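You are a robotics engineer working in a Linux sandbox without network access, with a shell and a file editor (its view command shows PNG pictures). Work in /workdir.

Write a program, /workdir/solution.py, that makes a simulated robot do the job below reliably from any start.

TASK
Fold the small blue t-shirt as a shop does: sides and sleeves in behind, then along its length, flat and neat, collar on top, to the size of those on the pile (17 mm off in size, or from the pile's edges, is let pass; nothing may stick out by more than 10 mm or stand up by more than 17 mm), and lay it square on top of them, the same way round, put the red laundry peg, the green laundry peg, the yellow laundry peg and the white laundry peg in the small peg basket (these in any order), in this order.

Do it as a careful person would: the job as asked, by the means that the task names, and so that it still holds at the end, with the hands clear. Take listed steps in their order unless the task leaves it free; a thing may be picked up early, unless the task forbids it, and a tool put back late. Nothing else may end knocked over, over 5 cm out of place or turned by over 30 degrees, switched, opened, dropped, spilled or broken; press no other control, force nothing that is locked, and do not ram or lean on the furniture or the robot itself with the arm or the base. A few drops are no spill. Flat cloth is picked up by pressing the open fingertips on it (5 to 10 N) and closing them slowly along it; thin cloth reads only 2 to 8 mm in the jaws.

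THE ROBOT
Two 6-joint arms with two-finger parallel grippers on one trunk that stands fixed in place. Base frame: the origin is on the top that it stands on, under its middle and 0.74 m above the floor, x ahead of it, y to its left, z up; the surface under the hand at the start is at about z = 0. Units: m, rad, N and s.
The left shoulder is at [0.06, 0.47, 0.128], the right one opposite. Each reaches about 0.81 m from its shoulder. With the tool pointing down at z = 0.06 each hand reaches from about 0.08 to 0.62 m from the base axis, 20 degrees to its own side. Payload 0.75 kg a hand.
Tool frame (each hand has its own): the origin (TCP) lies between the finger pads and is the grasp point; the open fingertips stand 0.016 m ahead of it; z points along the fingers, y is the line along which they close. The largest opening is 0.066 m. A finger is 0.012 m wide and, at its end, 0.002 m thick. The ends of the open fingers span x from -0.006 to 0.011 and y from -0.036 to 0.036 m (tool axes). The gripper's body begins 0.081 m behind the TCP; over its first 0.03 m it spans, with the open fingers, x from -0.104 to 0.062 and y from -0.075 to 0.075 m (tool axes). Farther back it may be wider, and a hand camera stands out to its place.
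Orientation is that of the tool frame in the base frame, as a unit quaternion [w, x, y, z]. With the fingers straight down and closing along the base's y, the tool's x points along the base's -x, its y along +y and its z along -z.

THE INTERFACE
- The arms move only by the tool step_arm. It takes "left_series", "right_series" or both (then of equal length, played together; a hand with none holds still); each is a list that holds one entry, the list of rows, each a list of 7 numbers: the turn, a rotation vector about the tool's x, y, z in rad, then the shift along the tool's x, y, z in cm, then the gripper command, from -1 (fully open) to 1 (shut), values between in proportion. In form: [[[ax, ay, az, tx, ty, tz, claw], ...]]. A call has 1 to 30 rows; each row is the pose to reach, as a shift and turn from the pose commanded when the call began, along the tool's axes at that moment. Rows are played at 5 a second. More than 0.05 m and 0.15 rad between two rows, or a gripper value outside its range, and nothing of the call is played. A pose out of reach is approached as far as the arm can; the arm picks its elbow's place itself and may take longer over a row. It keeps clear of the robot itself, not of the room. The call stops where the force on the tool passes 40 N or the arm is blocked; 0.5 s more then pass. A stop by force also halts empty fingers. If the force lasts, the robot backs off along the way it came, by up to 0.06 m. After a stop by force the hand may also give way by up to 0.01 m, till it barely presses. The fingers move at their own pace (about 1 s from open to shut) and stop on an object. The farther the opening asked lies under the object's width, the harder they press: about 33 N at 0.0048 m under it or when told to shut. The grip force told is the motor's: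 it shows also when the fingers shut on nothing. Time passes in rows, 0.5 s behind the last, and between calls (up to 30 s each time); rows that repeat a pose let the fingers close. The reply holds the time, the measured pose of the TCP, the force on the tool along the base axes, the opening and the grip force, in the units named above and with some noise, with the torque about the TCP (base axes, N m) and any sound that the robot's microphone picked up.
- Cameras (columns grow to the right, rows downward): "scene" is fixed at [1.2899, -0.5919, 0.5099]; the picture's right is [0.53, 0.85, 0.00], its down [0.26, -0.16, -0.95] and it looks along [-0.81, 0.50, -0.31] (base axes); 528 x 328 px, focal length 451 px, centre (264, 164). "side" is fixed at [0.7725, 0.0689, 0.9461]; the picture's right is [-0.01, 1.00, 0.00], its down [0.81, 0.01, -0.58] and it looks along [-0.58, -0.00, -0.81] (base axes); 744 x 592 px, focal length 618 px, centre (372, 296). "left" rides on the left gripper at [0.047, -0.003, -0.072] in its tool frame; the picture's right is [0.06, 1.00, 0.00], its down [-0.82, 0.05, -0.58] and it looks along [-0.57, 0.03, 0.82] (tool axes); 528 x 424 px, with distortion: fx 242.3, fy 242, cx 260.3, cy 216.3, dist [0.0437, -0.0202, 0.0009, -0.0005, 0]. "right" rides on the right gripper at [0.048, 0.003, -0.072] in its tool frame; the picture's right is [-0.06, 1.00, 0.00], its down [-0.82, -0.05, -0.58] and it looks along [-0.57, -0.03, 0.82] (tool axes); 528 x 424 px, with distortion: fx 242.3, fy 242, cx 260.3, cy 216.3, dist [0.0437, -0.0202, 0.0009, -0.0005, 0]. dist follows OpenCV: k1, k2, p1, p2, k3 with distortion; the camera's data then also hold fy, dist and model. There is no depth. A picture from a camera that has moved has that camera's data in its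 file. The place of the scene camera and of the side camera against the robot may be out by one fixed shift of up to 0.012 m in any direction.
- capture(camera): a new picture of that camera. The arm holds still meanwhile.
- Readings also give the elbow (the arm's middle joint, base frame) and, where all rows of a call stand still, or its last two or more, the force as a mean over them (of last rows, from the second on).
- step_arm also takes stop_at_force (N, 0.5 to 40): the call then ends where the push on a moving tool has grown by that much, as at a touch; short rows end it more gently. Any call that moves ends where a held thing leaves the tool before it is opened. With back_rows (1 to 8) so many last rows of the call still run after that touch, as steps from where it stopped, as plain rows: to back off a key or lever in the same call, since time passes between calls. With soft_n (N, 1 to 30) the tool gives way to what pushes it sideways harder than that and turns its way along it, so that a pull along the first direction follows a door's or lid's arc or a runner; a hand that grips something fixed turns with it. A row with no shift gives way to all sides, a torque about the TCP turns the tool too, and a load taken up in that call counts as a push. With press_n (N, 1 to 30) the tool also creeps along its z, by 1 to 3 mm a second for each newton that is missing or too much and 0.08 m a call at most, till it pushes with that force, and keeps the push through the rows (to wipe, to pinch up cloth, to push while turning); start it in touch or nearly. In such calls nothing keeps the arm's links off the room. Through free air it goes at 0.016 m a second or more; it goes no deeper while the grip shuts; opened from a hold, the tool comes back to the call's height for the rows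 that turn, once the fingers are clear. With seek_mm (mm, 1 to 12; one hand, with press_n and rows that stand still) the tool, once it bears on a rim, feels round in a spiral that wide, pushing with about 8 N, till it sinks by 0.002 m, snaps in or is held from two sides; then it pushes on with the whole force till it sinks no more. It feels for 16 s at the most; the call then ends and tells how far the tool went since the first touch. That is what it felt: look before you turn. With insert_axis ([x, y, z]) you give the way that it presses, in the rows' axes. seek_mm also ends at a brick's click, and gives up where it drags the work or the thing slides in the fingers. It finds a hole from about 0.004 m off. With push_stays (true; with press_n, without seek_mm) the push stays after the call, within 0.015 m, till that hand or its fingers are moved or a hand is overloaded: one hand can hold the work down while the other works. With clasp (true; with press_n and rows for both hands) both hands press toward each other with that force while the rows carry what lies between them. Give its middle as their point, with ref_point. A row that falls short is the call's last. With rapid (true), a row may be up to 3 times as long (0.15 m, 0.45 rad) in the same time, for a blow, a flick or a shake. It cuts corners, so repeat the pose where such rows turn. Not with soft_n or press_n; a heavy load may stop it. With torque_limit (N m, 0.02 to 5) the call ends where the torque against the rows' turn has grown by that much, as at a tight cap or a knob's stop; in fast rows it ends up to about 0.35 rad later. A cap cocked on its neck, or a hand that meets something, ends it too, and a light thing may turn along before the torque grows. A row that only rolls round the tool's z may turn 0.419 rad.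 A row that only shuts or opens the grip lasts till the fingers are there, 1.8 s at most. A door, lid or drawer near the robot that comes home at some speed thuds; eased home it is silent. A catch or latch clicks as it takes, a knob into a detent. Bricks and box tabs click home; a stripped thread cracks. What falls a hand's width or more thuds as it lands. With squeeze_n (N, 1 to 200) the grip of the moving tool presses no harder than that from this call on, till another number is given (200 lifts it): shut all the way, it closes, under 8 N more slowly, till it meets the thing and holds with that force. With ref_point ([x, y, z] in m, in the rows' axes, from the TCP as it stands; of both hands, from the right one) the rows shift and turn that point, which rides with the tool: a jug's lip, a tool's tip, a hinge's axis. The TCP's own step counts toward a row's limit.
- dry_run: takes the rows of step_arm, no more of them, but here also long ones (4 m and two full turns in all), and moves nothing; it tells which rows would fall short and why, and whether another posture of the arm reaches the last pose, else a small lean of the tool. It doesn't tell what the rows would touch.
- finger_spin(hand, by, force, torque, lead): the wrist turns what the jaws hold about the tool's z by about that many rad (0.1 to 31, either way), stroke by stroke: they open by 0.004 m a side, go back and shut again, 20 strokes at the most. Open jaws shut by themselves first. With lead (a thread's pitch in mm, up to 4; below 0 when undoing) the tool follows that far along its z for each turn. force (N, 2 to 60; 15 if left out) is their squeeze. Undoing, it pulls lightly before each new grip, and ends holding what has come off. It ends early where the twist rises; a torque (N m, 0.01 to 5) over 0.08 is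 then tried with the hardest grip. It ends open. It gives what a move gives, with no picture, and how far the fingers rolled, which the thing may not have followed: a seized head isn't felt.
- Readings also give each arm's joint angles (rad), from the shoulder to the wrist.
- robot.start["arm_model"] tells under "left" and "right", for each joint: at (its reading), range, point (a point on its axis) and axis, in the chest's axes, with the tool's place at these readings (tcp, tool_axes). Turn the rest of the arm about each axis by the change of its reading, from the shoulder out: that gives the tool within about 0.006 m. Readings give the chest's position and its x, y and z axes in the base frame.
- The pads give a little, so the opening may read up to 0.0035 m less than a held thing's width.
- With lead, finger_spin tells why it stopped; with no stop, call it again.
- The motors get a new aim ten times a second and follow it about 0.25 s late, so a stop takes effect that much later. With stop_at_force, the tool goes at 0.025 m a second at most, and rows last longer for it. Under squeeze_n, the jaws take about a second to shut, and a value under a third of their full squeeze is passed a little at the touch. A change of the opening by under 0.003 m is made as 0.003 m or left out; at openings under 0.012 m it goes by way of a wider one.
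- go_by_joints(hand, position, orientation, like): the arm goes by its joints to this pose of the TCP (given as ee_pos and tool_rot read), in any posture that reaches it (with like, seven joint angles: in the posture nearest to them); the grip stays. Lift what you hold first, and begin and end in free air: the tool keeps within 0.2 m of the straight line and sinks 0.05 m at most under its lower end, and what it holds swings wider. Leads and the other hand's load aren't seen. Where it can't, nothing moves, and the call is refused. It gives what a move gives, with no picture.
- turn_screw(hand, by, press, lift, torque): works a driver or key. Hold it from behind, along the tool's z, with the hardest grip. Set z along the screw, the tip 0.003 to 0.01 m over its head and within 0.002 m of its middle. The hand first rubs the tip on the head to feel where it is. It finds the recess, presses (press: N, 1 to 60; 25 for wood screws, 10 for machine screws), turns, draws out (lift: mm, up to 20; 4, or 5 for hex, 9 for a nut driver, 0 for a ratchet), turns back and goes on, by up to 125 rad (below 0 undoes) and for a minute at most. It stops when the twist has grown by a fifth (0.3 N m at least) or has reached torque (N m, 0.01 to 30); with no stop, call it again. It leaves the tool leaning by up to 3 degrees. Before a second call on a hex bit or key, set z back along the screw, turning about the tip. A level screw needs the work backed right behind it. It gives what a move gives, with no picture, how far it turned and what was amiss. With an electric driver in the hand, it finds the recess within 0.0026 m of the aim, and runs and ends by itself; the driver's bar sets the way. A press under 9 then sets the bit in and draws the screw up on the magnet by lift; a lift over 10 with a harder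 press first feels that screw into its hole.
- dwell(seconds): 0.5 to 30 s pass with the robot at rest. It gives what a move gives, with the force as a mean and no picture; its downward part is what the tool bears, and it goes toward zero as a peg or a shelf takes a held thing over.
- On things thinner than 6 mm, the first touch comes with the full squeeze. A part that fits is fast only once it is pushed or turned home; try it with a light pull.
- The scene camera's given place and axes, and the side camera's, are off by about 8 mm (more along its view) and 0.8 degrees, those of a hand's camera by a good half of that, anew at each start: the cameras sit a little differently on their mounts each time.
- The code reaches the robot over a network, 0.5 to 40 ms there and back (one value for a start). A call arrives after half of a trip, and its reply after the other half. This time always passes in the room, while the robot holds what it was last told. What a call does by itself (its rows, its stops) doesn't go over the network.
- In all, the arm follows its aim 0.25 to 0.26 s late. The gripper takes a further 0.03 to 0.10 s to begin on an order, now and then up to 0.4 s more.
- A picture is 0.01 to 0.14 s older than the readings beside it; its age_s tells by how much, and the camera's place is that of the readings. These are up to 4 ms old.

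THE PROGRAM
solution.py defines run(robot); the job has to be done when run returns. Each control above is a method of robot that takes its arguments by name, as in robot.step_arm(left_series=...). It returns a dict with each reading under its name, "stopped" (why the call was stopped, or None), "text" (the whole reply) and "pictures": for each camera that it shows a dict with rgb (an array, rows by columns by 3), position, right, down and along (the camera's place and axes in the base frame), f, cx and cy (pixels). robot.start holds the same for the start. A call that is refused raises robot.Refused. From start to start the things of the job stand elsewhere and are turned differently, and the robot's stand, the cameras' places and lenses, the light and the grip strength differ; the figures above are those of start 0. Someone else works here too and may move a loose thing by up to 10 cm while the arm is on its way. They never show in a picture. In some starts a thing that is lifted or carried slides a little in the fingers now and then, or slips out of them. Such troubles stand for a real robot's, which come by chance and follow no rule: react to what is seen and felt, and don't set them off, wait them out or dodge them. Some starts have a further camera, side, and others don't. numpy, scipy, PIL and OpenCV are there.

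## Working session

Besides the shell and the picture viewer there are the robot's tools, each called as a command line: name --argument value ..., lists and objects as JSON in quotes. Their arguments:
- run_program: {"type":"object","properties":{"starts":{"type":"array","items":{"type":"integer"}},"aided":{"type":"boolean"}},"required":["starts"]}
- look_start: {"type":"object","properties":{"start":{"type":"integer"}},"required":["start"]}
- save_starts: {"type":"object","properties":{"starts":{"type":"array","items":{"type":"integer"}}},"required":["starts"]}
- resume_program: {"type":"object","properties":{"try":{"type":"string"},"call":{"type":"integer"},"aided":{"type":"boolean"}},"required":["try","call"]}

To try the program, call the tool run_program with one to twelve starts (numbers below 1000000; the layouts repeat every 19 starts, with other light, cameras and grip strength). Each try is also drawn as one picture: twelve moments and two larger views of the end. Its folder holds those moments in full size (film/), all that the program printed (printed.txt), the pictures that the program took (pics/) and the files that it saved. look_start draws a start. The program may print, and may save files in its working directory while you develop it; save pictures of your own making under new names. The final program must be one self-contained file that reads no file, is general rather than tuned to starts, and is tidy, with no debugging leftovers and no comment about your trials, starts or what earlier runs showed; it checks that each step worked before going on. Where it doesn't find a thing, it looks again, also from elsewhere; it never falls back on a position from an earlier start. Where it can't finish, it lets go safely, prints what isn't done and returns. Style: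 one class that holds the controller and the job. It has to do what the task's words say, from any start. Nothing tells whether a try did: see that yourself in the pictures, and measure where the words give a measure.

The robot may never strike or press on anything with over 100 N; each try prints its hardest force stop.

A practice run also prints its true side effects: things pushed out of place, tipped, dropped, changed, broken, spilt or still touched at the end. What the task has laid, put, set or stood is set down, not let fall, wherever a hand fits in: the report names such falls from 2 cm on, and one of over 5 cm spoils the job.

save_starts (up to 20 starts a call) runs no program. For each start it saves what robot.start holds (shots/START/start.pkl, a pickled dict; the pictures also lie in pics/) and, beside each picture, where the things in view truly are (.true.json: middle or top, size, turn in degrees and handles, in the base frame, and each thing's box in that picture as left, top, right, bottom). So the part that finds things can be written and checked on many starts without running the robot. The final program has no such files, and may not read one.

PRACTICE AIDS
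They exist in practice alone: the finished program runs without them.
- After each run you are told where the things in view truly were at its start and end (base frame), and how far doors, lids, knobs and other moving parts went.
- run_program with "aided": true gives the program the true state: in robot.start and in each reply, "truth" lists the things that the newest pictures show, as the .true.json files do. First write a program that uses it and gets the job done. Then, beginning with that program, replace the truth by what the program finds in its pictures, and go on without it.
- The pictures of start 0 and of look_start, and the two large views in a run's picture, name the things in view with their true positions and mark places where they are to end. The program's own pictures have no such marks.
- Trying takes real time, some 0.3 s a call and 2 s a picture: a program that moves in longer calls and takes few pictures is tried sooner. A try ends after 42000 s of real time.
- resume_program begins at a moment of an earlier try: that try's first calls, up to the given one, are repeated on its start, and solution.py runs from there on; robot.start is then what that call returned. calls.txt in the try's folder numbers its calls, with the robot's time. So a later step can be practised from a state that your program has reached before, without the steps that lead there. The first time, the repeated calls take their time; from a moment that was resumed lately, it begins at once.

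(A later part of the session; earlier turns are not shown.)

```bash
cd /workdir && cat dev/parts/d_job.py | head -420
```

```text
    # ------------------------------------------------------ basket and pegs

    def locate_basket(self):
        """Look at the basket where it was last seen, and search for it if it is not there."""
        for search in (self.basket is None, True):
            if search:
                views = self.survey() + [self.peek(RIGHT, spot, 0.28) for spot in (np.array([0.2, -0.25]), BASKET_PARK)]
                self.stand_by(LEFT)
                self.basket = find_basket(mosaic(views, BASKET_TOP), self.table)
            if self.basket is not None:
                view = self.peek(RIGHT, self.basket, 0.24)
                middle = find_basket(mosaic([view], BASKET_TOP), near(self.basket, 0.03))
                if middle is not None:
                    self.basket = middle
                    return view
        raise Hitch("the basket is not in view")

    def move_basket(self, goal):
        """Carry the basket by its rim, just above the table and without turning it."""
        self.locate_basket()
        if goal is BASKET_PARK and self.basket_home is None:
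            self.basket_home = self.basket
        outward = direction(20)
        rot = tool(110, -20 * outward)
        grip, place = (at(middle + 0.078 * outward, 0.028) for middle in (self.basket, goal))
        self.travel({RIGHT: (grip + at(0.03 * outward, 0.1), rot, 0.045)}, hold=0)
        self.follow({RIGHT: (grip,)}, {RIGHT: (None, None, 0)}, speed=0.025, hold=1)
        self.check_grip(RIGHT)
        self.note_miss([RIGHT])
        lift, lane = 0.014 * UP, at(BASKET_LANE + 0.078 * outward, 0.028)
        way = [lane] if (grip[0] - lane[0]) * (place[0] - lane[0]) < 0 else []
        self.follow(*({RIGHT: (p + lift, rot)} for p in (grip, *way, place)), speed=0.03, trimmed=True)
        self.check_grip(RIGHT)
        self.follow({RIGHT: (place,), "rows": 2}, {RIGHT: (None, None, 0.04)},
                    {RIGHT: (place + at(0.02 * outward, 0.08),)}, trimmed=True)
        self.basket = goal
        self.locate_basket()
        if np.linalg.norm(self.basket - goal) > 0.025:
            raise Hitch("the basket is not where it should be")

    def return_basket(self):
        self.move_basket(self.basket_home)

    def locate_pegs(self, colours):
        """The pegs' places and headings, from more viewpoints until all are found."""
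        views, pegs = self.survey(), {}
        self.stand_by(LEFT)
        for spot in (None, (0.35, -0.3), (0.3, -0.05), (0.1, -0.2), (0.38, -0.47)):
            if spot:
                views = [self.peek(RIGHT, np.array(spot), 0.28)]
            picture = mosaic(views, PEG_TOP)
            region = self.table & (MAP_Y < 0.25) & ~near((0, 0), 0.07) & ~grown(is_yellow(picture) & (MAP_Y > 0.15), 0.02)
            for colour in colours:
                pegs[colour] = pegs.get(colour) or find_peg(picture, colour, region)
            if all(pegs.values()):
                return pegs
        raise Hitch("not all pegs are in view")

    def pick_peg(self, colour, spot, angle):
        """Take a peg that was last seen at a spot; tells its heading in the fingers."""
        own = bearing(RIGHT, spot)
        view = self.peek(RIGHT, spot, 0.13, own + wrap(angle - own, 180))
        found = find_peg(mosaic([view], PEG_TOP), colour, near(spot, 0.06))
        if not found:
            raise Hitch(f"the {colour} peg is no longer there")
        spot, angle = found
        p, rot = peg_pose(spot, angle)
        self.follow({RIGHT: (p + 0.03 * UP, rot, 0.036)}, hold=1)
        self.note_miss([RIGHT])
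        self.follow({RIGHT: (p,), "speed": 0.015}, {RIGHT: (None, None, 0)}, {RIGHT: (p + 0.022 * UP,), "rows": 2}, trimmed=True)
        if not 0.006 < self.width(RIGHT) < 0.026:
            raise Hitch(f"the {colour} peg is not in the fingers")
        return angle

    def set_peg_down(self, held, spot, angle, floor, over):
        """Carry the held peg at the height `over` and lay it on a floor at a spot and heading."""
        p, rot = self.aim[RIGHT]
        place, turned = at(spot, p[2] - 0.02 + floor), turned_to(spot, rot, angle - held)
        self.follow({RIGHT: (at(p, over),)}, {RIGHT: (at(spot, over), turned)}, speed=0.04, hold=1)
        self.check_grip(RIGHT)
        self.note_miss([RIGHT])
        self.follow({RIGHT: (place,), "speed": 0.02}, {RIGHT: (None,)}, {RIGHT: (None, None, self.width(RIGHT) + 0.012)},
                    {RIGHT: (at(spot, 0.09),)}, trimmed=True)

    def clear_pegs(self):
        """Lay the pegs aside that lie where the shirt is to be spread."""
        for _ in range(3):
            pegs = self.locate_pegs(PEG_COLOURS)
            in_the_way = [c for c in sorted(pegs, key=lambda c: pegs[c][0][1]) if bar(*pegs[c])[:, 1].max() > PEG_LIMIT]
            if not in_the_way:
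                return
            for colour in in_the_way:
                place = free_place([bar(*peg) for c, peg in pegs.items() if c != colour], self.front)
                self.set_peg_down(self.pick_peg(colour, *pegs[colour]), *place, floor=0, over=0.028)
                pegs[colour] = place
        raise Hitch("pegs are still in the way")

    def stow_pegs(self):
        outside = [c for c in PEG_COLOURS if c not in self.stowed]
        pegs = self.locate_pegs(outside)
        self.locate_basket()
        for colour in outside:
            spot = self.basket + (0.024 * (list(PEG_COLOURS).index(colour) - 1.5), 0)
            self.set_peg_down(self.pick_peg(colour, *pegs[colour]), spot, 90, floor=BASKET_FLOOR, over=0.07)
            picture = mosaic([self.locate_basket()], PEG_TOP + BASKET_FLOOR)
            if not find_peg(picture, colour, near(self.basket, 0.06), WICKER):
                raise Hitch(f"the {colour} peg is not in the basket")
            self.stowed.append(colour)

    def make_room(self):
        self.attempt(self.locate_pile)
        self.middle_y = min(0, corners(self.pile, PILE_SIZE)[:, 1].min() - 0.25)
        self.attempt(self.move_basket, BASKET_PARK)
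        self.attempt(self.clear_pegs)

    # ------------------------------------------------------------- the pile

    def locate_pile(self):
        """Find the pile's frame: its first axis runs from the collar to the fold."""
        spot, angle = (np.array([0.3, 0.45]), 0) if self.pile is None else (self.pile[2], heading(self.pile[0]))
        z, test = (PILE_TOP + 0.013, is_blue) if self.stacked else (PILE_EDGE, is_yellow)
        for aside in (0, 0, -0.2, 0.3):
            mask = silhouette(self.inspect(spot, z, [(0.03, 0), (-0.03, 0)]), z, test, near(spot, 0.3))
            if area(mask) < 0.005:
                spot = spot + (0, aside)
                continue
            frame = box_of(points_of(mask), angle)[0]
            if 0.03 < area(mask) < 0.06 and np.linalg.norm(frame[2] - spot) < 0.045:
                self.pile = frame
                return
            spot = frame[2]
        raise Hitch("the pile is not in full view")

    def push_pile(self, goal, way):
        """Slide the pile toward a goal with the open fingertips low against its side."""
        frames, point = push_plan(self.pile, goal, way)
        options = [(hand, pushing_poses(hand, frames, point, way, flip)) for hand in HANDS for flip in (0, 180)]
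        hand, poses = max(options, key=lambda option: len(option[1]))
        if len(poses) < 3:
            raise Hitch("the pile's side is out of reach")
        self.travel({h: (poses[0][0] + 0.11 * UP, poses[0][1], FULL_OPENING) if h == hand else viewpoint(h, *STAND_BY) for h in HANDS}, hold=0)
        self.follow({hand: (poses[0][0] + 0.012 * UP,)}, hold=1)
        self.note_miss([hand])
        self.pile = frames[len(poses) - 2]
        self.follow(*({hand: pose} for pose in poses), speed=0.016, hold=1, trimmed=True)
        back = -0.02 * way @ self.pile[:2]
        self.follow(self.moved([hand], at(back, 0.004)), self.moved([hand], at(1.5 * back, 0.11)), trimmed=True)

    def move_pile(self, goal, leeway):
        """Push the pile till it is within `leeway` of a goal: along it, across it and in degrees."""
        for _ in range(10):
            miss = np.r_[local(goal, self.pile[2]), wrap(heading(self.pile[0]) - heading(goal[0]))]
            off = abs(miss) > leeway
            if not off.any():
                return
            axis = int(off[1] or not off[0])
            self.push_pile(goal, -np.copysign(1, miss[axis]) * np.eye(2)[axis])
            self.locate_pile()
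        raise Hitch("the pile does not come to its place")

    # ---------------------------------------------------- spreading the shirt

    def see_shirt(self, z=0.004):
        views = self.survey()
        mask = silhouette(views, z, is_blue, self.table & (MAP_X[:, None] > -0.1))
        if area(mask) < 0.01:
            views += [self.peek(h, np.array([0.25, 0.3 * SIDE[h]]), 0.3) for h in HANDS]
            mask = silhouette(views[2:], z, is_blue, self.table)
        if area(mask) < 0.01:
            raise Hitch("the shirt is not in view")
        return views, mask

    def grip_at(self, hand, spot, side, leeway, turn=0):
        """A grip for `pinch` that leaves the wrist room for a turn, or None where none fits."""
        fingers = spot + np.outer([-0.3, 1], 0.03 * side)
        if fingers[:, 0].max() > self.front - 0.004 or (abs(local(self.pile, fingers)) < PILE_SIZE / 2 + 0.015).all(1).any():
            return None
        own = bearing(hand, spot)
        yaw = own + wrap(heading(side) + 90 - own + turn / 2, 180) - turn / 2
        pose = level_pose(hand, spot, yaw, leeway) or level_pose(hand, spot, yaw + 180, leeway)
        return pose and (*pose, side)

    def hold_at(self, spots, sides, turn):
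        """Grips for both hands at two spots that lie side by side along y after a turn, or None."""
        order = np.argsort([-rotated(spot, turn)[1] for spot in spots])
        grips = {h: self.grip_at(h, spots[i], sides[i], 55, turn) for h, i in zip(HANDS, order)}
        return grips if abs(turn) < 105 and all(grips.values()) else None

    def end_hold(self, points):
        """A hold at the two ends of cloth that lies drawn out: grips, span and shift, or None."""
        frame, size = box_of(points, 90)
        tips, sides = np.array([tip_toward(points, way) for way in (frame[0], -frame[0])]).transpose(1, 0, 2)
        spots = tips - (BITE + self.deeper) * sides
        grips = size[0] > 0.38 and self.hold_at(spots, sides, wrap(90 - heading(spots[0] - spots[1])))
        return grips and (grips, min(np.linalg.norm(spots[0] - spots[1]) + 0.015, 0.465 - 2 * self.deeper), 0)

    def corner_holds(self, frame, misses, points, face_up):
        """The holds at the hem or at a side whose corners lie free, best first:
        whether the shirt would end print down, the hold's kind, and the hold."""
        options, middle, bite = [], on(frame, SHIRT_LENGTH / 2, 0), BITE + self.deeper
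        for marks, tips, sides in free_corners(frame, misses, points):
            spots, line = tips - bite * sides, unit(tips[0] - tips[1])
            span = np.linalg.norm(marks[0] - marks[1]) - bite * (sides[0] - sides[1]) @ line
            for turn in wrap(np.array([90, -90]) - heading(line)):
                grips, inward = self.hold_at(spots, sides, turn), rotated(middle - spots.mean(0), turn)
                if grips:
                    options.append(((inward[0] < 0) == face_up, "side" if marks[1, 0] else "hem", (grips, span, -inward[1]), abs(turn)))
        return [option[:3] for option in sorted(options, key=lambda option: (option[0], option[1], option[3]))]

    def fold_line_hold(self, frame, outs):
        """A hold on the fold line of one of these sides. Laid out by it, the shirt
        turns over, and that side comes to lie on what was its underside."""
        for out in sorted(outs, key=lambda v: -v[0]):
            spots, turn = on(frame, FOLD_GRIPS, np.zeros(2)) + FOLD_LINE * out, -heading(out)
            grips = self.hold_at(spots, (0.5 * out, 0.5 * out), turn)
            if grips:
                grips = {h: (p, rot, np.zeros(2)) for h, (p, rot, _) in grips.items()}
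                return grips, np.ptp(FOLD_GRIPS) + 0.004, -0.015 * rotated(frame[0], turn)[1]
        return None

    def lay_out(self, span, shift, end, top):
        """Lift the cloth by both grips, hang it beyond the table's front edge and draw it in over
        that edge, which smooths it. The grips end `span` apart at x = `end`, `shift` off the middle."""
        left, right = (self.aim[h][0][:2] for h in HANDS)
        start, angle, y = (left + right) / 2, 90 + wrap(heading(left - right) - 90), max(self.middle_y + shift, -0.085)
        twist = {h: attitude(self.aim[h][1])[0] - angle for h in HANDS}

        def both(xy, z, lean=0, share=1):
            line = angle + share * (90 - angle)
            return {h: easy_pose(h, at(xy + SIDE[h] * span / 2 * direction(line), z), line + twist[h], (lean, 0)) for h in HANDS}

        hang, out = np.array([0.42, y]), np.array([self.front + 0.07, y])
        self.follow(*(both(start + f * (hang - start), z, 0, share)
                      for f, z, share in ((0.05, 0.12, 0.05), (0.3, 0.28, 0.4), (0.65, top - 0.03, 0.72), (1, top, 1))))
        self.check_grip(*HANDS)
        self.follow(both(out - (0.01, 0), top - 0.01), {**both(out, top - 0.03), "rows": 3}, both(out, 0.25), both(out, 0.10),
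                    both(out - (0.09, 0), 0.04, 20), both((end + 0.045, y), 0.025, 28), both((end, y), 0.007, 33))
        self.check_grip(*HANDS)
        self.release(HANDS, np.array([-1.0, 0]))

    def hang_out(self, hand, grip):
        """Lift the cloth by one grip and lay it down at full length."""
        self.stand_by(LEFT if hand == RIGHT else RIGHT)
        self.pinch({hand: grip})
        top, end = np.array([0.19, 0.10]), (0.385, -0.315) if hand == RIGHT else (0.30, -0.15)
        roll = wrap(attitude(grip[1])[0] - bearing(hand, grip[0]))
        way = [at(grip[0], 0.15), at((grip[0][:2] + top) / 2, 0.38), at(top, 0.51), at(top, 0.51),
               *(at(top + f * (end - top), z) for f, z in ((0.15, 0.44), (0.5, 0.24), (0.85, 0.05), (1, 0.012)))]
        self.follow(*({hand: easy_pose(hand, p, bearing(hand, p) + roll)} for p in way))
        self.check_grip(hand)
        self.release([hand], unit(end - top))

    def tip_hold(self, points):
        """A hand and its grip on one tip of the cloth."""
        long = box_of(points, 90)[1][0] > 0.3
        for hand in (RIGHT, LEFT):
            for turn in (0, -30, 30, -60, 60, 180):
                tip, side = tip_toward(points, direction(turn + (100 if long else -90)))
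                grip = self.grip_at(hand, tip - (BITE + self.deeper) * side, side, 60)
                if grip:
                    return hand, grip
        raise Hitch("no tip of the cloth is within reach")

    def next_hold(self, mask, face_up, history):
        """The kind of hold that brings the shirt on from how it lies, and the hold; None if it has to be hung anew."""
        points, options = points_of(mask), []
        if area(mask) > 0.075:
            frame, misses = fit_outline(mask, OUTLINE, BODY, self.front)
            flat = agreement(misses, BODY) > 0.84 and area(mask) > 0.128
            if flat or {"tip", "fold"} & set(history[-4:]):
                options = [(kind, hold) for down, kind, hold in self.corner_holds(frame, misses, points, face_up) if not (flat and down)]
            if flat:
                options.insert(0 if face_up else len(options), ("fold", self.fold_line_hold(frame, (frame[1], -frame[1]))))
        if history[-1] == "tip":
            options.append(("ends", self.end_hold(points)))
        return next((option for option in options if option[1]), ("tip", None))

    def spread_shirt(self):
        """Work the shirt flat, till it lies print down with its first side folded in."""
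        history = [None]
        for _ in range(MOST_MOVES):
            views, mask = self.see_shirt()
            face_up = len(print_on(views, mask, 0.004)) > 60
            frame = half_folded(mask, self.front) if history[-1] == "fold" else None
            if frame is not None and not face_up:
                return
            hold = frame is not None and self.fold_line_hold(frame, [frame[1]])
            kind, hold = ("fold", hold) if hold else self.next_hold(mask, face_up, history)
            try:
                if kind == "tip":
                    self.hang_out(*self.tip_hold(points_of(mask)))
                elif kind == "fold":
                    self.pinch(hold[0], 0.052)
                    self.lay_out(*hold[1:], min(0.125, self.front - 0.355), 0.38)
                else:
                    self.pinch(hold[0])
                    self.lay_out(*hold[1:], 0.082, 0.39 if kind == "ends" else 0.46)
                history.append(kind)
            except Hitch as hitch:
                print(f"spread_shirt: {hitch}")
                self.let_go()
        raise Spoilt("the shirt does not come flat")

    # ------------------------------------------------------ folding the shirt

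    def fold_second_side(self):
        """Carry the hem corner and the sleeve of the open side over the back."""
        mask = self.see_shirt()[1]
        points, frame = points_of(mask), half_folded(mask, self.front)
        if frame is None:
            raise Spoilt("the first side is not folded flat")
        self.collar, out, bite = frame[0], frame[1], BITE + self.deeper
        folded = np.median([local(frame, edge_toward(points, on(frame, s, 0), -out))[1] for s in np.linspace(0.04, 0.36, 9)])
        crease = folded + PILE_SIZE[1] - FOLD_BULGE
        hem = edge_toward(points, on(frame, 0.02, 0.13), -frame[0])
        sleeve = tip_toward(points[local(frame, points)[:, 0] > 0.28], out)[0]
        spots = sorted([edge_toward(points, hem + 0.016 * frame[0], out) - bite * out, sleeve - bite * out], key=lambda xy: -xy[1])
        grips = {h: self.grip_at(h, spot, out, 20) for h, spot in zip(HANDS, spots)}
        if not all(grips.values()):
            raise Spoilt("the open side is out of reach")
        self.pinch(grips)

        def swung(angle, lean, rise=0.0, slack=0.0):
            step = {}
            for h, spot in zip(HANDS, spots):
                radius, (cos, sin) = local(frame, spot)[1] - crease, direction(angle)
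                p = at(spot + (radius * (cos - 1) + slack) * out, 0.008 + rise + 0.85 * radius * sin)
                step[h] = easy_pose(h, p, attitude(grips[h][1])[0], lean * out)
            return step

        self.follow(swung(30, 0, slack=-0.005), swung(60, 5, slack=-0.005), swung(90, 12), swung(120, 22),
                    swung(150, 32, 0.004, 0.005), swung(180, 38, 0.008, 0.008), speed=0.03, trimmed=True)
        self.check_grip(*HANDS)
        self.release(HANDS, -out)

    def see_strip(self):
        """The frame of the shirt with both sides folded in, and its points."""
        points = points_of(self.see_shirt(0.008)[1])
        frame, size = box_of(points, heading(self.collar))
        if not (0.39 < size[0] < 0.46 and abs(size[1] - PILE_SIZE[1]) < 0.022):
            raise Spoilt("the sides are not folded in neatly")
        self.collar = frame[0]
        hem = np.median([edge_toward(points, on(frame, 0, t), -frame[0]) @ frame[0] for t in (-0.06, -0.04, 0.04, 0.06)])
        frame[2] += (hem - frame[2] @ frame[0]) * frame[0]
        return frame, points

    def turn_strip(self):
        """Press on both ends of the half-folded shirt and slide it round till its hem lies at the mast."""
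        goal = np.array([np.clip(self.front - 0.455, 0.054, 0.075), 0])
        for _ in range(4):
            frame, points = self.see_strip()
            turn = -heading(frame[0])
            if abs(turn) < 6 and (abs(frame[2] - goal) < (0.012, 0.018)).all():
                return frame
            spots = on(frame, TURN_GRIPS, np.zeros(2))
            hands = (RIGHT, LEFT) if frame[0][1] > 0 else (LEFT, RIGHT)
            grips = {h: self.grip_at(h, spot, 0.4 * frame[1], 40, turn) for h, spot in zip(hands, spots)}
            if not all(grips.values()):
                raise Spoilt("the folded shirt is out of reach")
            self.touch_down({h: grip[:2] for h, grip in grips.items()}, 0.024, 6)
            start, end = spots.mean(0), goal + (np.mean(TURN_GRIPS), 0)
            steps = []
            for f in np.linspace(0.1, 1, 10):
                middle = start + (end - start) * (min(1, 1.6 * f), f * f) + (0.02 * np.sin(np.pi * f) * abs(turn) / 90, 0)
                steps.append({h: easy_pose(h, at(middle + rotated(spot - start, f * turn), self.aim[h][0][2]), attitude(grips[h][1])[0] + f * turn)
                              for h, spot in zip(hands, spots)})
            self.collar = direction(heading(frame[0]) + turn / 2)
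            self.follow(*steps, speed=0.02, trimmed=True, press_n=4)
            self.collar = direction(0)
            self.follow(self.moved(HANDS, 0.09 * UP), trimmed=True)
            for h in HANDS:
                self.resync(h)
        raise Hitch("the shirt does not lie straight")

    def fold_length(self):
        """Carry the shoulders over onto the hem."""
        frame = self.attempt(self.turn_strip)
        angle = heading(frame[0])

        def both(s, z, lean=0, t=0.07):
            tip = Rot.from_rotvec(-lean * at(direction(angle + 90), 0), degrees=True)
            return {h: (at(on(frame, s, t * SIDE[h]), z), tip * tool(angle - 90 * SIDE[h], 28 * direction(angle - 90 * SIDE[h]))) for h in HANDS}

        held = min(SHOULDER_GRIP, self.front - 0.03 - frame[2][0])
        self.travel(both(0.33, 0.2, t=0.13), hold=0)
        self.pinch({h: (p, rot, np.zeros(2)) for h, (p, rot) in both(held, 0).items()}, 0.036)
        pulled = held + np.clip(self.front - 0.368, 0.098, 0.116) - frame[2][0]
        end = pulled - 2 * held + 2 * (SHIRT_LENGTH - PILE_SIZE[0]) - LENGTH_SLACK
        last = np.interp(on(frame, end, 0)[0], (0.09, 0.11, 0.16), (18, 25, 38))
        arc = ((0.065, 0.08, 0.4), (0.22, 0.12, 0.65), (0.475, 0.13, 0.9), (0.755, 0.10, 1), (0.91, 0.06, 1), (1, 0.028, 1))
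        self.follow({**both(pulled, 0.035, 8), "speed": 0.025}, *(both(pulled + f * (end - pulled), z, share * last) for f, z, share in arc),
                    speed=0.03, trimmed=True)
        self.check_grip(*HANDS)
        self.follow(self.moved(HANDS, 0.002 * UP, 0.022), {**both(end - 0.022, 0.05, last, 0.082), "rows": 2},
                    both(end - 0.022, 0.12, last, 0.12), both(0.16, 0.22, 10, 0.2), trimmed=True)
        self.collar = -frame[0]

    def see_packet(self, spot, floor=0.0):
        """Look closely at the folded shirt, which lies at the height `floor`."""
        views = self.inspect(spot, floor + 0.02)
        mask = silhouette(views, floor + 0.015, is_blue, near(spot, 0.22))
        if area(mask) < 0.02:
            raise Spoilt("the folded shirt is not where it was laid")
        packet = measure_packet(views, mask, floor, heading(-self.collar))
        if (abs(packet.size - PILE_SIZE) > 0.025).any():
            raise Spoilt("the folded shirt is not of the pile's size")
        self.collar = -packet.frame[0]
        return packet

    def smooth(self, spot, floor=0.0):
        """Press down what stands up on the folded shirt, and tell how it lies then."""
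        packet = self.see_packet(spot, floor)
        for _ in range(3):
            heights, limit = packet.heights.copy(), min(np.nanmedian(packet.heights) + 0.009, floor + 0.035)
            if np.nanmax(heights) < limit:
                break
            for _ in range(3):
                if np.nanmax(heights) > limit:
                    bump = points_of(largest(heights > np.nanmax(heights) - 0.002)).mean(0)
                    self.touch_down({LEFT: easy_pose(LEFT, at(bump, floor + 0.012), heading(packet.frame[0]) - 90)}, 0.024, 8)
```

```bash
cd /workdir && sed -n 420,533p dev/parts/d_job.py
```

```text
                    self.touch_down({LEFT: easy_pose(LEFT, at(bump, floor + 0.012), heading(packet.frame[0]) - 90)}, 0.024, 8)
                    self.follow({LEFT: (None,)}, hold=2, trimmed=True)
                    self.follow(self.moved([LEFT], 0.07 * UP), trimmed=True)
                    heights[near(bump, 0.035)] = np.nan
            packet = self.see_packet(packet.frame[2], floor)
        return packet

    # ----------------------------------------------------- stacking the shirt

    def fetch_pile(self, packet):
        """Push the pile round in front of the folded shirt, where both hands reach it."""
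        self.locate_pile()
        if self.pile_home is None:
            self.pile_home = self.pile
        nearest = on(packet.frame, packet.size[0] / 2, 0)[0] + PILE_SIZE[0] / 2 + 0.02
        x = np.clip(self.front - 0.075, nearest, nearest + 0.01)
        if self.pile[2][1] > 0.1:
            self.move_pile(frame_of((x + 0.004, 0.235), 0), (0.016, 0.03, 12))
        self.move_pile(frame_of((x, packet.frame[2][1]), 0), (0.03, 0.014, 6))

    def return_pile(self):
        """Push the pile back to where it stood, but well clear of the arm's foot.
        It comes in from the front, as no hand gets behind it there."""
        if self.pile_home is None:
            return
        middle, angle = self.pile_home[2], heading(self.pile_home[0])
        home = frame_of(middle + 0.02 * unit(middle - SHOULDER[LEFT][:2]), angle)
        self.locate_pile()
        if np.linalg.norm(self.pile[2] - middle) > 0.15:
            self.move_pile(frame_of((min(middle[0] + 0.06, 0.39), middle[1] - 0.08), 0), (0.15, 0.03, 20))
        self.move_pile(frame_of(on(home, 0.015, 0), angle), (0.15, 0.012, 20))
        self.move_pile(home, (0.014, 0.016, 12))
        self.pile_home = None

    def lay_on_pile(self, packet):
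        """Scoop up both sides of the folded shirt near its fold, and draw it up onto the pile."""
        frame, size, (cos, sin) = packet.frame, packet.size, direction(SCOOP_LEAN)

        def jaws(frame, opening, z, shut=False):
            t, step = size[1] / 2 - SCOOP + opening / 2 * cos, {}
            for h in HANDS:
                p = at(on(frame, size[0] / 2 - SCOOP_INSET, SIDE[h] * t), z + opening / 2 * sin + felt.get(h, 0))
                step[h] = (p, tool(heading(frame[0]), -SCOOP_LEAN * SIDE[h] * frame[1]), 0 if shut else opening)
            return step

        felt = {}
        self.touch_down({h: pose[:2] for h, pose in jaws(frame, 0.064, 0).items()}, 0.064, 5)
        felt = {h: self.aim[h][0][2] - pose[0][2] for h, pose in jaws(frame, 0.064, 0).items()}
        self.follow({**jaws(frame, 0.014, 0), "rows": 6, "ramp": True}, jaws(frame, 0.008, 0.001, True),
                    {**jaws(frame, 0.008, 0.02, True), "rows": 2}, trimmed=True)
        self.check_grip(*HANDS)
        felt = {}
        shares, heights = zip((0, 0.07), (0.12, 0.105), (0.3, 0.115), (0.5, 0.115), (0.7, 0.10), (0.85, 0.08), (0.95, 0.065))
        way = steady_turn(frame, self.pile[2] - frame[2], wrap(heading(self.pile[0]) - heading(frame[0])), shares)
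        self.follow(*(jaws(f, 0.008, z, True) for f, z in zip(way, heights)), speed=0.018, hold=1, trimmed=True)
        self.check_grip(*HANDS)
        self.note_miss(HANDS)
        self.follow({**jaws(self.pile, 0.008, PILE_TOP + 0.005, True), "rows": 2}, jaws(self.pile, 0.016, PILE_TOP + 0.005),
                    {**jaws(self.pile, 0.064, PILE_TOP + 0.005), "rows": 5, "ramp": True}, trimmed=True)
        self.follow({h: (self.aim[h][0] + at(0.02 * SIDE[h] * self.pile[1], 0.09),) for h in HANDS}, trimmed=True)
        self.collar = -self.pile[0]

    def stack_shirt(self, packet):
        self.attempt(self.fetch_pile, packet)
        self.attempt(lambda: self.lay_on_pile(self.see_packet(packet.frame[2])), tries=2)
        faults = faults_of(self.smooth(self.pile[2], PILE_TOP), self.pile)
        if faults:
            raise Spoilt(faults)
        self.stacked = True

    def clear_pile(self):
        """Take off the pile what lies on it of the shirt."""
        points = points_of(self.see_shirt(PILE_TOP)[1])
        above = points[(abs(local(self.pile, points)) < PILE_SIZE / 2 - 0.025).all(1)]
        if len(above):
            spot = above[np.argmin(np.linalg.norm(above - above.mean(0), axis=1))]
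            self.hang_out(RIGHT, (*easy_pose(RIGHT, at(spot, PILE_TOP + 0.004)), np.zeros(2)))

    def fold_and_stack(self):
        """One round, from however the shirt lies till it lies neatly on the pile."""
        if self.pile_home is not None:
            self.attempt(self.clear_pile)
            self.attempt(self.return_pile)
        self.spread_shirt()
        self.attempt(self.fold_second_side)
        self.attempt(self.fold_length)
        packet = self.smooth(np.array([0.18, 0]))
        faults = faults_of(packet)
        if faults:
            raise Spoilt(faults)
        self.stack_shirt(packet)

    def do_job(self):
        try:
            self.attempt(self.calibrate, tries=2)
            self.make_room()
        except Hitch:
            print("Not done: the table is not cleared, the shirt is not folded, and the pegs are not in the basket.")
            return
        steps = [("the shirt does not lie neatly folded on the pile", self.fold_and_stack, MOST_ROUNDS),
                 ("the pile is not back in its place", self.return_pile, 4),
                 ("the basket is not back in its place", self.return_basket, 4),
                 ("not all pegs are in the basket", self.stow_pegs, 6)]
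        for failure, step, tries in steps:
            try:
                self.attempt(step, tries=tries, afresh=True)
            except Hitch:
                print(f"Not done: {failure}.")
        with suppress(Hitch):
            self.travel({h: viewpoint(h, *STAND_BY) for h in HANDS})


def run(robot):
    ShirtFolder(robot).do_job()
```

```bash
cd /workdir && cat dev/parts/c_ctl.py; cat dev/devx.py
```

```text
class ShirtFolder:
    """Drives the two arms and does the job with them."""

    def __init__(self, robot):
        self.robot = robot
        self.reading = dict(robot.start)
        self.errors = {h: np.zeros(12) for h in HANDS}
        self.friction = {h: FRICTION for h in HANDS}
        self.sag = {h: SAG for h in HANDS}
        self.opening = {h: self.width(h) for h in HANDS}
        self.sent, self.aim, self.trim, self.joints, self.slack = {}, {}, {}, {}, {}
        self.gains, self.clear, self.stowed, self.deeper = {}, {}, [], 0
        self.front = self.table = self.middle_y = self.collar = None
        self.pile = self.pile_home = self.basket = self.basket_home = None
        self.stacked = False
        for hand in HANDS:
            self.resync(hand)

    # ------------------------------------------------------------- readings

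    def call(self, name, **arguments):
        try:
            reply = getattr(self.robot, name)(**arguments)
        except self.robot.Refused as refusal:
            raise Hitch(f"{name} was refused ({refusal})") from refusal
        self.reading.update(reply)
        return reply

    def read_pose(self, hand):
        w, x, y, z = self.reading[hand + "_tool_rot"]
        rot = Rot.from_quat([x, y, z, w])
        return self.reading[hand + "_ee_pos"] + FINGERTIP * rot.apply(UP), rot

    def pose(self, hand):
        """Where the fingertips truly are, as far as the calibration tells."""
        return offset_pose(hand, *self.read_pose(hand), self.errors[hand][:6])

    def width(self, hand):
        return self.reading[hand + "_gripper_width"]

    def load(self, hand):
        return self.reading[hand + "_ft_force"][2]

    def holds(self, hand):
        return self.opening[hand] == 0 and self.width(hand) > 0.00025

    def check_grip(self, *hands):
        if not all(self.holds(h) for h in hands):
            raise Hitch("the fingers are empty")

    def resync(self, hand):
        """Command the pose that the hand has, so that later rows start from a known one."""
        self.sent[hand], self.aim[hand] = self.read_pose(hand), self.pose(hand)
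        self.joints[hand] = joints_of(hand, *self.aim[hand])[0]
        self.trim[hand], self.slack[hand] = np.zeros(6), np.zeros(6)
        with suppress(Hitch):
            self.call("go_by_joints", hand=hand, position=list(self.reading[hand + "_ee_pos"]),
                      orientation=list(self.reading[hand + "_tool_rot"]), like=list(self.reading[hand + "_joint angles"]))

    # --------------------------------------------------------------- motion

    def follow(self, *steps, speed=0.036, hold=0, trimmed=False, **options):
        """Play steps, each {hand: (position, rotation, opening)}; what is None or left out stays.
        A step may also give its own "speed", its least number of "rows", and "ramp" for fingers
        that move along with it. With `trimmed`, the misses noted by `note_miss` are made up for."""
        hands = [h for h in HANDS if any(h in step for step in steps)]
        scale = 3 if options.get("rapid") else 1
        rows = [{h: (*self.aim[h], self.opening[h]) for h in hands}]
        for step in steps:
            rows += rows_to(rows[-1], step, step.get("speed", speed), 0.11 * scale)
        for h in hands:
            self.trim[h] *= trimmed
            self.aim[h] = rows[-1][h][:2]
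        commands = [{h: self.sent[h] for h in hands}]
        for row in rows[1:] + rows[-1:] * hold:
            commands += split(commands[-1], {h: (*self.command_for(h, *row[h][:2]), row[h][2]) for h in hands}, scale)
        del commands[0]
        while commands:
            far = [any((self.sent[h][1].inv() * row[h][1]).magnitude() > 2.6 for h in hands) for row in commands[:30]]
            count = (far + [True]).index(True)
            self.send(commands[:count], options)
            del commands[:count]

    def send(self, commands, options):
        series = {h: [] for h in commands[0]}
        for row in commands:
            for h, (to, turned, opening) in row.items():
                p, rot = self.sent[h]
                shift = rot.inv().apply(to - FINGERTIP * turned.apply(UP) - p) + FINGERTIP * UP
                series[h].append([*(rot.inv() * turned).as_rotvec().tolist(), *(100 * shift).tolist(), claw(opening)])
        reply = self.call("step_arm", **{h + "_series": [rows] for h, rows in series.items()}, **options)
        for h, (to, turned, opening) in commands[-1].items():
            self.sent[h], self.opening[h] = (to, turned), opening
        if reply["stopped"] or "out of reach" in reply["text"]:
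            short = max(np.linalg.norm(self.sent[h][0] - self.read_pose(h)[0]) for h in series)
            aims = dict(self.aim)
            for h in series:
                self.resync(h)
            if reply["stopped"] or short > 0.03:
                self.opening.update({h: 0 if self.reading[h + "_gripper_force"] > 5 else self.width(h) for h in series})
                raise Hitch(f"the move ended early ({reply['stopped'] or 'out of reach'})")
            self.aim = aims

    def command_for(self, hand, p, rot):
        """The command that brings the hand to a pose despite joint offsets, sag and friction."""
        p, rot = p + self.trim[hand][:3], Rot.from_rotvec(self.trim[hand][3:]) * rot
        q, limit = joints_of(hand, p, rot)[0], self.friction[hand]
        self.slack[hand] = np.clip(self.slack[hand] + 3 * (q - self.joints[hand]), -limit, limit)
        self.joints[hand] = q
        return offset_pose(hand, p, rot, self.slack[hand] + self.sag[hand] - self.errors[hand][:6])

    def note_miss(self, hands):
        """Note by how much each hand has missed its aim, for the trimmed moves that follow."""
        for h in hands:
            (p, rot), (now, turned) = self.aim[h], self.pose(h)
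            miss = np.r_[p - now, (rot * turned.inv()).as_rotvec()]
            self.trim[h] = np.clip(self.trim[h] + miss, *np.outer([-1, 1], [0.02] * 3 + [0.05] * 3))

    def moved(self, hands, shift, opening=None):
        """A step that shifts hands from where they are aimed."""
        return {h: (self.aim[h][0] + shift, None, opening) for h in hands}

    def travel(self, goals, hold=1):
        """Take empty hands quickly through free air, rising first where they are low."""
        rises = {h: (at(self.aim[h][0] - 0.05 * self.aim[h][1].apply(UP), 0.12),) for h in goals if self.aim[h][0][2] < 0.085}
        self.follow(*([rises] if rises else []), goals, speed=0.07, hold=hold, rapid=True)

    def touch_down(self, poses, opening, force):
        """Set the open fingertips on the table at these poses, pressing with about this force."""
        self.travel({h: (p + 0.03 * UP - rot.apply(0.065 * UP), rot, opening) for h, (p, rot) in poses.items()}, hold=0)
        self.follow({h: (p + 0.03 * UP,) for h, (p, _) in poses.items()}, speed=0.025, hold=1)
        self.note_miss(poses)
        free = {h: self.load(h) for h in poses}
        self.follow(self.moved(poses, -0.03 * UP), speed=0.015, trimmed=True)
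        for _ in range(3):
            lack = {h: force - (self.load(h) - free[h]) for h in poses}
            if max(lack.values()) < 0.4 * force:
                break
            self.follow({h: (self.aim[h][0] - UP * np.clip(lack[h] / STIFFNESS, 0, 0.004),) for h in poses}, trimmed=True)

    def pinch(self, grips, opening=0.034):
        """Pinch up the cloth at {hand: (position, rotation, side)}. With a side, the finger
        opposite it stays on the spot and the other sweeps the cloth's edge in from that side."""
        sweeps = {}
        for h, (_, rot, side) in grips.items():
            line = rot.apply([0, 1, 0])
            sweeps[h] = line * np.sign(line[:2] @ side) / 2
        self.touch_down({h: (p + sweeps[h] * opening, rot) for h, (p, rot, _) in grips.items()}, opening, 8)
        spots = {h: self.aim[h][0] - sweeps[h] * opening for h in grips}
        rows = 4 if any(map(np.any, sweeps.values())) else 1
        self.follow({**{h: (spots[h] + sweeps[h] * 0.013, None, 0.013) for h in grips}, "rows": rows, "ramp": True},
                    {h: (spots[h] + sweeps[h] * 0.004, None, 0) for h in grips},
                    {**{h: (spots[h] + 0.004 * UP,) for h in grips}, "rows": 2},
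                    {**{h: (at(spots[h], max(0.012, grips[h][0][2] + 0.005)),) for h in grips}, "rows": 2}, trimmed=True)
        self.deeper = 0 if all(map(self.holds, grips)) else min(self.deeper + 0.008, 0.016)
        self.check_grip(*grips)

    def release(self, hands, away):
        """Let go of cloth that trails from the fingers, and draw them back from it."""
        self.follow(self.moved(hands, 0.004 * UP, 0.018), {**self.moved(hands, at(0.022 * away, 0.024)), "rows": 2},
                    self.moved(hands, at(0.028 * away, 0.09)), trimmed=True)

    def let_go(self):
        """Bring what the hands hold back over the table, set it down and lift them clear."""
        full = [h for h in HANDS if self.holds(h)]
        if any(self.aim[h][0][0] > self.front - 0.03 for h in full):
            with suppress(Hitch):
                self.follow({h: easy_pose(h, np.clip(self.aim[h][0], (0, -1, 0.1), (0.2, 1, 0.2))) for h in full})
        high = [h for h in full if self.holds(h) and self.aim[h][0][2] > 0.02]
        if high:
            with suppress(Hitch):
                self.follow({h: easy_pose(h, at(self.aim[h][0], min(self.aim[h][0][2], 0.1)), *attitude(self.aim[h][1])) for h in high})
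                self.follow({h: (at(self.aim[h][0], 0.01),) for h in high}, speed=0.01, stop_at_force=15)
        with suppress(Hitch):
            self.follow({h: (self.aim[h][0] + 0.003 * UP, None, max(self.opening[h], self.width(h) + 0.016)) for h in HANDS},
                        {h: (at(self.aim[h][0], max(self.aim[h][0][2], 0.1)),) for h in HANDS})

    def attempt(self, step, *arguments, tries=4, afresh=False):
        """Do a step, and again if it goes wrong; if it is spoilt, only where it begins afresh."""
        for left in reversed(range(tries)):
            try:
                return step(*arguments)
            except Hitch as hitch:
                print(f"{step.__name__}: {hitch}")
                self.let_go()
                if not left or isinstance(hitch, Spoilt) and not afresh:
                    raise

    # -------------------------------------------------------------- looking

    def capture(self, hand):
        picture = self.call("capture", camera=hand)["pictures"][hand]
        p, rot = self.read_pose(hand)
        axes = np.stack([picture[k] for k in ("right", "down", "along")], 1)
        view = {k: picture[k] for k in ("rgb", "f", "fy", "cx", "cy", "dist")}
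        view.update(hand=hand, joints=joints_of(hand, p, rot)[0], lens=rot.inv().apply(picture["position"] - p),
                    mount=rot.inv().as_matrix() @ axes)
        return view

    def placed(self, view):
        """The view with its camera put where the calibration has it."""
        e = self.errors[view["hand"]]
        p, rot = pose_of(view["hand"], view["joints"] + e[:6])
        return dict(view, position=p + rot.apply(view["lens"] + e[6:9]), clear=self.clear[view["hand"]],
                    axes=(rot * Rot.from_rotvec(e[9:])).as_matrix() @ view["mount"])

    def look(self, hand):
        return balanced(self.placed(self.capture(hand)), self.gains[hand])

    def survey(self):
        """Views of the table from both hands, high above it."""
        self.travel({h: viewpoint(h, *OVERLOOK) for h in HANDS}, hold=2)
        return [self.look(h) for h in HANDS]

    def peek(self, hand, spot, height, yaw=None):
        """A view of one spot from close above it."""
        yaw = bearing(hand, spot) if yaw is None else yaw
        self.travel({hand: (*easy_pose(hand, at(spot - (0.3 * height - 0.02) * direction(yaw), height), yaw), FULL_OPENING)}, hold=2)
        return self.look(hand)

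    def inspect(self, spot, z, offsets=((0.06, 0), (0, 0.06), (-0.06, 0), (0, -0.06))):
        """Views of a spot from several places close above it."""
        self.stand_by(RIGHT)
        views = []
        for offset in offsets:
            self.travel({LEFT: viewing_pose(LEFT, at(spot + offset, z), 0.36)}, hold=2)
            views.append(self.look(LEFT))
        return views

    def stand_by(self, hand):
        self.travel({hand: viewpoint(hand, *STAND_BY)}, hold=0)

    def calibrate(self):
        """Find each arm's joint offsets, friction and camera mount from overlapping views of the table."""
        views, lags = [], {h: [] for h in HANDS}
        self.travel({h: viewpoint(h, *STAND_BY) for h in HANDS})
        for stop in TOUR:
            self.follow({h: viewpoint(h, *stop) for h in HANDS}, hold=2)
            for h in HANDS:
                views.append(self.capture(h))
                lags[h].append((self.slack[h] / self.friction[h], self.joints[h] - self.errors[h][:6] - views[-1]["joints"]))
        for h in HANDS:
            friction, sag = fit_lag(*np.array(lags[h]).transpose(1, 2, 0))
            self.friction[h], self.sag[h] = np.maximum(self.friction[h] + friction, 0.3 * FRICTION), self.sag[h] + sag
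            self.clear[h] = clear_of_fingers([v for v in views if v["hand"] == h])
            self.gains[h] = colour_cast([self.placed(v) for v in views if v["hand"] == h])
        views = [balanced(self.placed(v), self.gains[v["hand"]]) for v in views]
        errors = np.zeros(24)
        for gate, scales in ((0.11, (40, 20, 10, 5, 3, 2, 2)), (0.04, (3, 2, 1.5, 1, 1, 1))):
            pairs, rays = match_views([self.placed(v) for v in views], gate)
            if len(pairs) < 200:
                raise Hitch("the hand cameras show too little of the table")
            errors, misfit = fit_arms(views, pairs, rays, errors, scales)
            self.errors = dict(zip(HANDS, errors.reshape(2, 12)))
        if misfit > 2:
            raise Hitch("the views do not agree")
        self.aim = {h: self.pose(h) for h in HANDS}
        self.front = front_edge(mosaic([self.placed(v) for v in views], 0))
        self.table = (MAP_X[:, None] < self.front + 0.03) & (MAP_Y > -0.56)

"""development wrapper: logging, recording, truth"""
import zlib,sys,os,re,time,pickle,traceback
sys.path.insert(0,'/workdir/dev')
import core
from core import *
np.set_printoptions(precision=3,suppress=True,linewidth=200)
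def mm(v): return str(np.round(np.asarray(v,float)*1000).astype(int).tolist()).replace(', ',',')
SNAP_AFTER=('lay_out','hang_out','fold_second_side','turn_strip','fold_length','lay_on_pile','fetch_pile','return_pile','smooth','clear_pile','make_room','stow_pegs','let_go','square_up')
TRACE=SNAP_AFTER+('calibrate','locate_pile','move_basket','clear_pegs','locate_pegs','pick_peg','set_peg_down','spread_shirt','next_hold','fold_line_hold','see_strip','see_packet','pinch','locate_basket','push_pile')
class Dev(ShirtFolder):
    def __init__(s,robot):
        s.out=sys.stdout; sys.stdout=open('log.txt','w',buffering=1); s.f=open('rec.stream','wb')
        s.T={}; s.n=0; s.count={}; s.side='side' in robot.start.get('pictures',{}); s.t0=time.time(); s.story=[]
        m=re.search(r'(\d+)_start(\d+)',os.getcwd()); s.runno,s.start=int(m.group(1)),int(m.group(2))
        if 'left_ee_pos' not in robot.start: robot.start.update(robot.dwell(seconds=.5)); s.n+=1
        s.note(robot.start); s.T0=dict(s.T); super().__init__(robot)
        for name in TRACE:
            if hasattr(s,name): setattr(s,name,s.traced(name,getattr(s,name)))
    def traced(s,name,f):
        def g(*a,**k):
            s.count[name]=i=s.count.get(name,0)+1
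            if name not in('locate_basket',): print(f'>> {name}{i} t={s.reading.get("clock")} real={time.time()-s.t0:.0f} #{s.n}', s.brief(a) if name not in('next_hold','hang_out') else '')
            try: r=f(*a,**k)
            except Exception as e:
                print(f'!! {name}{i}: {type(e).__name__} {e}')
                if not getattr(e,'told',0): s.story.append(f'!{name}:{e}'); e.told=1; s.snap(f'x{len(s.story)}')
                raise
            if name=='locate_pile':
                y=s.T.get('folded yellow t-shirt'); print('<< pile',s.brief(s.pile),y and (mm(y['centre']),y['yaw']-90))
            if r is not None and name!='locate_basket': print(f'<< {name}{i}',s.brief(r))
            if name=='next_hold': s.story.append(r[0])
            if name in SNAP_AFTER:
                if name not in('lay_out','hang_out','let_go'): s.story.append(name[:8])
                s.snap(f'{name}{i}')
            return r
        g.__name__=name
        return g
    def brief(s,x):
        if isinstance(x,Packet): return f'P{s.brief(x.frame)} {mm(x.size)} {s.brief(x.heights)} out{x.sticks_out*1000:.0f} {x.print_up}'
        if isinstance(x,dict): return '{'+' '.join(f'{k}:{s.brief(v)}' for k,v in x.items())+'}'
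        if isinstance(x,(tuple,list)): return '('+' '.join(map(s.brief,x))+')'
        if isinstance(x,Rot): y,l=attitude(x); return f'yaw{y:.0f}lean{np.round(l).astype(int).tolist()}'
        if isinstance(x,np.ndarray) and x.shape==(len(MAP_X),len(MAP_Y)) and x.dtype!=bool: return 'heights'+mm(np.nanpercentile(x,[10,50,90,99,100]))
        if callable(x): return x.__name__
        if isinstance(x,np.ndarray): return f'frame{mm(x[2])}@{heading(x[0]):.1f}' if x.shape==(3,2) else mm(x) if x.size<8 else f'array{x.shape}'
        if isinstance(x,float): return f'{x:.3f}'
        return str(x)
    def note(s,r):
        for t in r.get('truth',[]) or []:
            if 'centre' in t: s.T[t['name']]=t
    def call(s,name,**k):
        t=time.time(); r=super().call(name,**k); s.note(r); s.n+=1
        if name!='capture':
            print('#%d'%s.n,name[:4],'t',r.get('clock'),'r%.0f'%(time.time()-t),r['stopped'] or '','OOR' if 'out of reach' in r['text'] else '',' '.join(a for a in k if 'series' not in a and name=='step_arm'),
              *[f"| {h[0]} {mm(s.pose(h)[0])} e{mm(s.pose(h)[0]-s.aim[h][0])} F{r[h+'_ft_force']} w{r[h+'_gripper_width']*1000:.1f}".replace(', ',',') for h in HANDS if h+'_series' in k], r.get('sound') or '')
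            if r['stopped'] or 'out of reach' in r['text']: print('TEXT',r['text'][:400].replace('\n',' '))
        return r
    def put(s,**d):
        if 'pic' in d:
            p=d['pic']=dict(d['pic']); p['rgb']=cv2.imencode('.jpg',p['rgb'][:,:,::-1],[cv2.IMWRITE_JPEG_QUALITY,93,cv2.IMWRITE_JPEG_SAMPLING_FACTOR,cv2.IMWRITE_JPEG_SAMPLING_FACTOR_444])[1]
            if 'clear' in p: p['clear']=cv2.imencode('.png',p['clear'])[1]
        if 'mask' in d: d['mask']=zlib.compress(d['mask'].tobytes())
        if s.f.tell()>35e6: s.f.close(); s.part+=1; s.f=open(f'rec.stream{s.part}','wb')
        pickle.dump(dict(d,n=s.n,truth=dict(s.T)),s.f); s.f.flush()
    part=0
    def calibrate(s):
        super().calibrate(); pickle.dump(s.state(),open('state.pkl','wb'))
    def look(s,h):
        v=super().look(h); s.put(cam='view',tag=str(s.n),pic=v); return v
    def see_shirt(s,*a,**k):
        views,mask=super().see_shirt(*a,**k); s.count['see']=i=s.count.get('see',0)+1
        s.put(cam='mask',tag=f'see{i}',mask=np.packbits(mask),views=len(views)); print(f'see{i} #{s.n} area {area(mask):.4f}'); s.snap(f'see{i}',quiet=True); return views,mask
    def snap(s,tag,quiet=False):
        c='side' if s.side else 'scene'
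        s.put(cam='side',tag=tag,pic=s.call('capture',camera=c)['pictures'][c])
        t=s.T.get('small blue t-shirt')
        if not quiet: print('#%d'%s.n,'SNAP',tag,'' if not t else f"c{mm(t['centre'])} top{t.get('top_z')} open{t.get('lies_open')} oc{mm(t.get('own_corners',0))} n{t.get('neck')}".replace(', ',','))
    def inspect(s,spot,z,*a):
        if a: return super().inspect(spot,z,*a)
        floor=z>.04; s.count['insp']=i=s.count.get('insp',0)+1; tag=('stack' if floor else 'packet')+str(i)
        s.put(cam='mark',tag=tag); v=super().inspect(spot,z); s.put(cam='mark',tag='end'); s.snap(tag,quiet=True); s.measure(tag,floor); return v
    def measure(s,tag,floor):
        t=s.T.get('small blue t-shirt'); y=s.T.get('folded yellow t-shirt'); c=s.T.get('folded cream t-shirt')
        if not t: return
        if y and floor:
            f=frame_of(y['centre'][:2],y['yaw']-90); print('ONPILE',tag,mm(local(f,np.array(t['corners'])[:,:2])),'neck',mm(local(f,np.array(t['neck'][:2]))),'top',t['top_z'],'yellow',y['centre'],y['yaw'],'cream',c and (mm(local(f,np.array(c['centre'][:2]))),c['yaw']-y['yaw']))
        else: print('CORNERS',tag,mm(t['corners']),'top',t['top_z'])
    def state(s): return {k:getattr(s,k) for k in('errors','friction','sag','gains','clear','front','pile','middle_y','collar','basket','basket_home','table')}
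    def restore(s,run):
        for k,v in pickle.load(open('/workdir/runs/'+run+'/state.pkl','rb')).items(): setattr(s,k,v)
        s.aim={h:s.pose(h) for h in HANDS}
    def go(s,f):
        try: f()
        except Exception: traceback.print_exc(file=sys.stdout)
        finally:
            s.put(cam='state',tag='state',state=s.state()); s.f.close(); pickle.dump(s.state(),open('state.pkl','wb'))
            print(' '.join(s.story)[-600:],f't={s.reading.get("clock")} real={time.time()-s.t0:.0f}',file=s.out)
```

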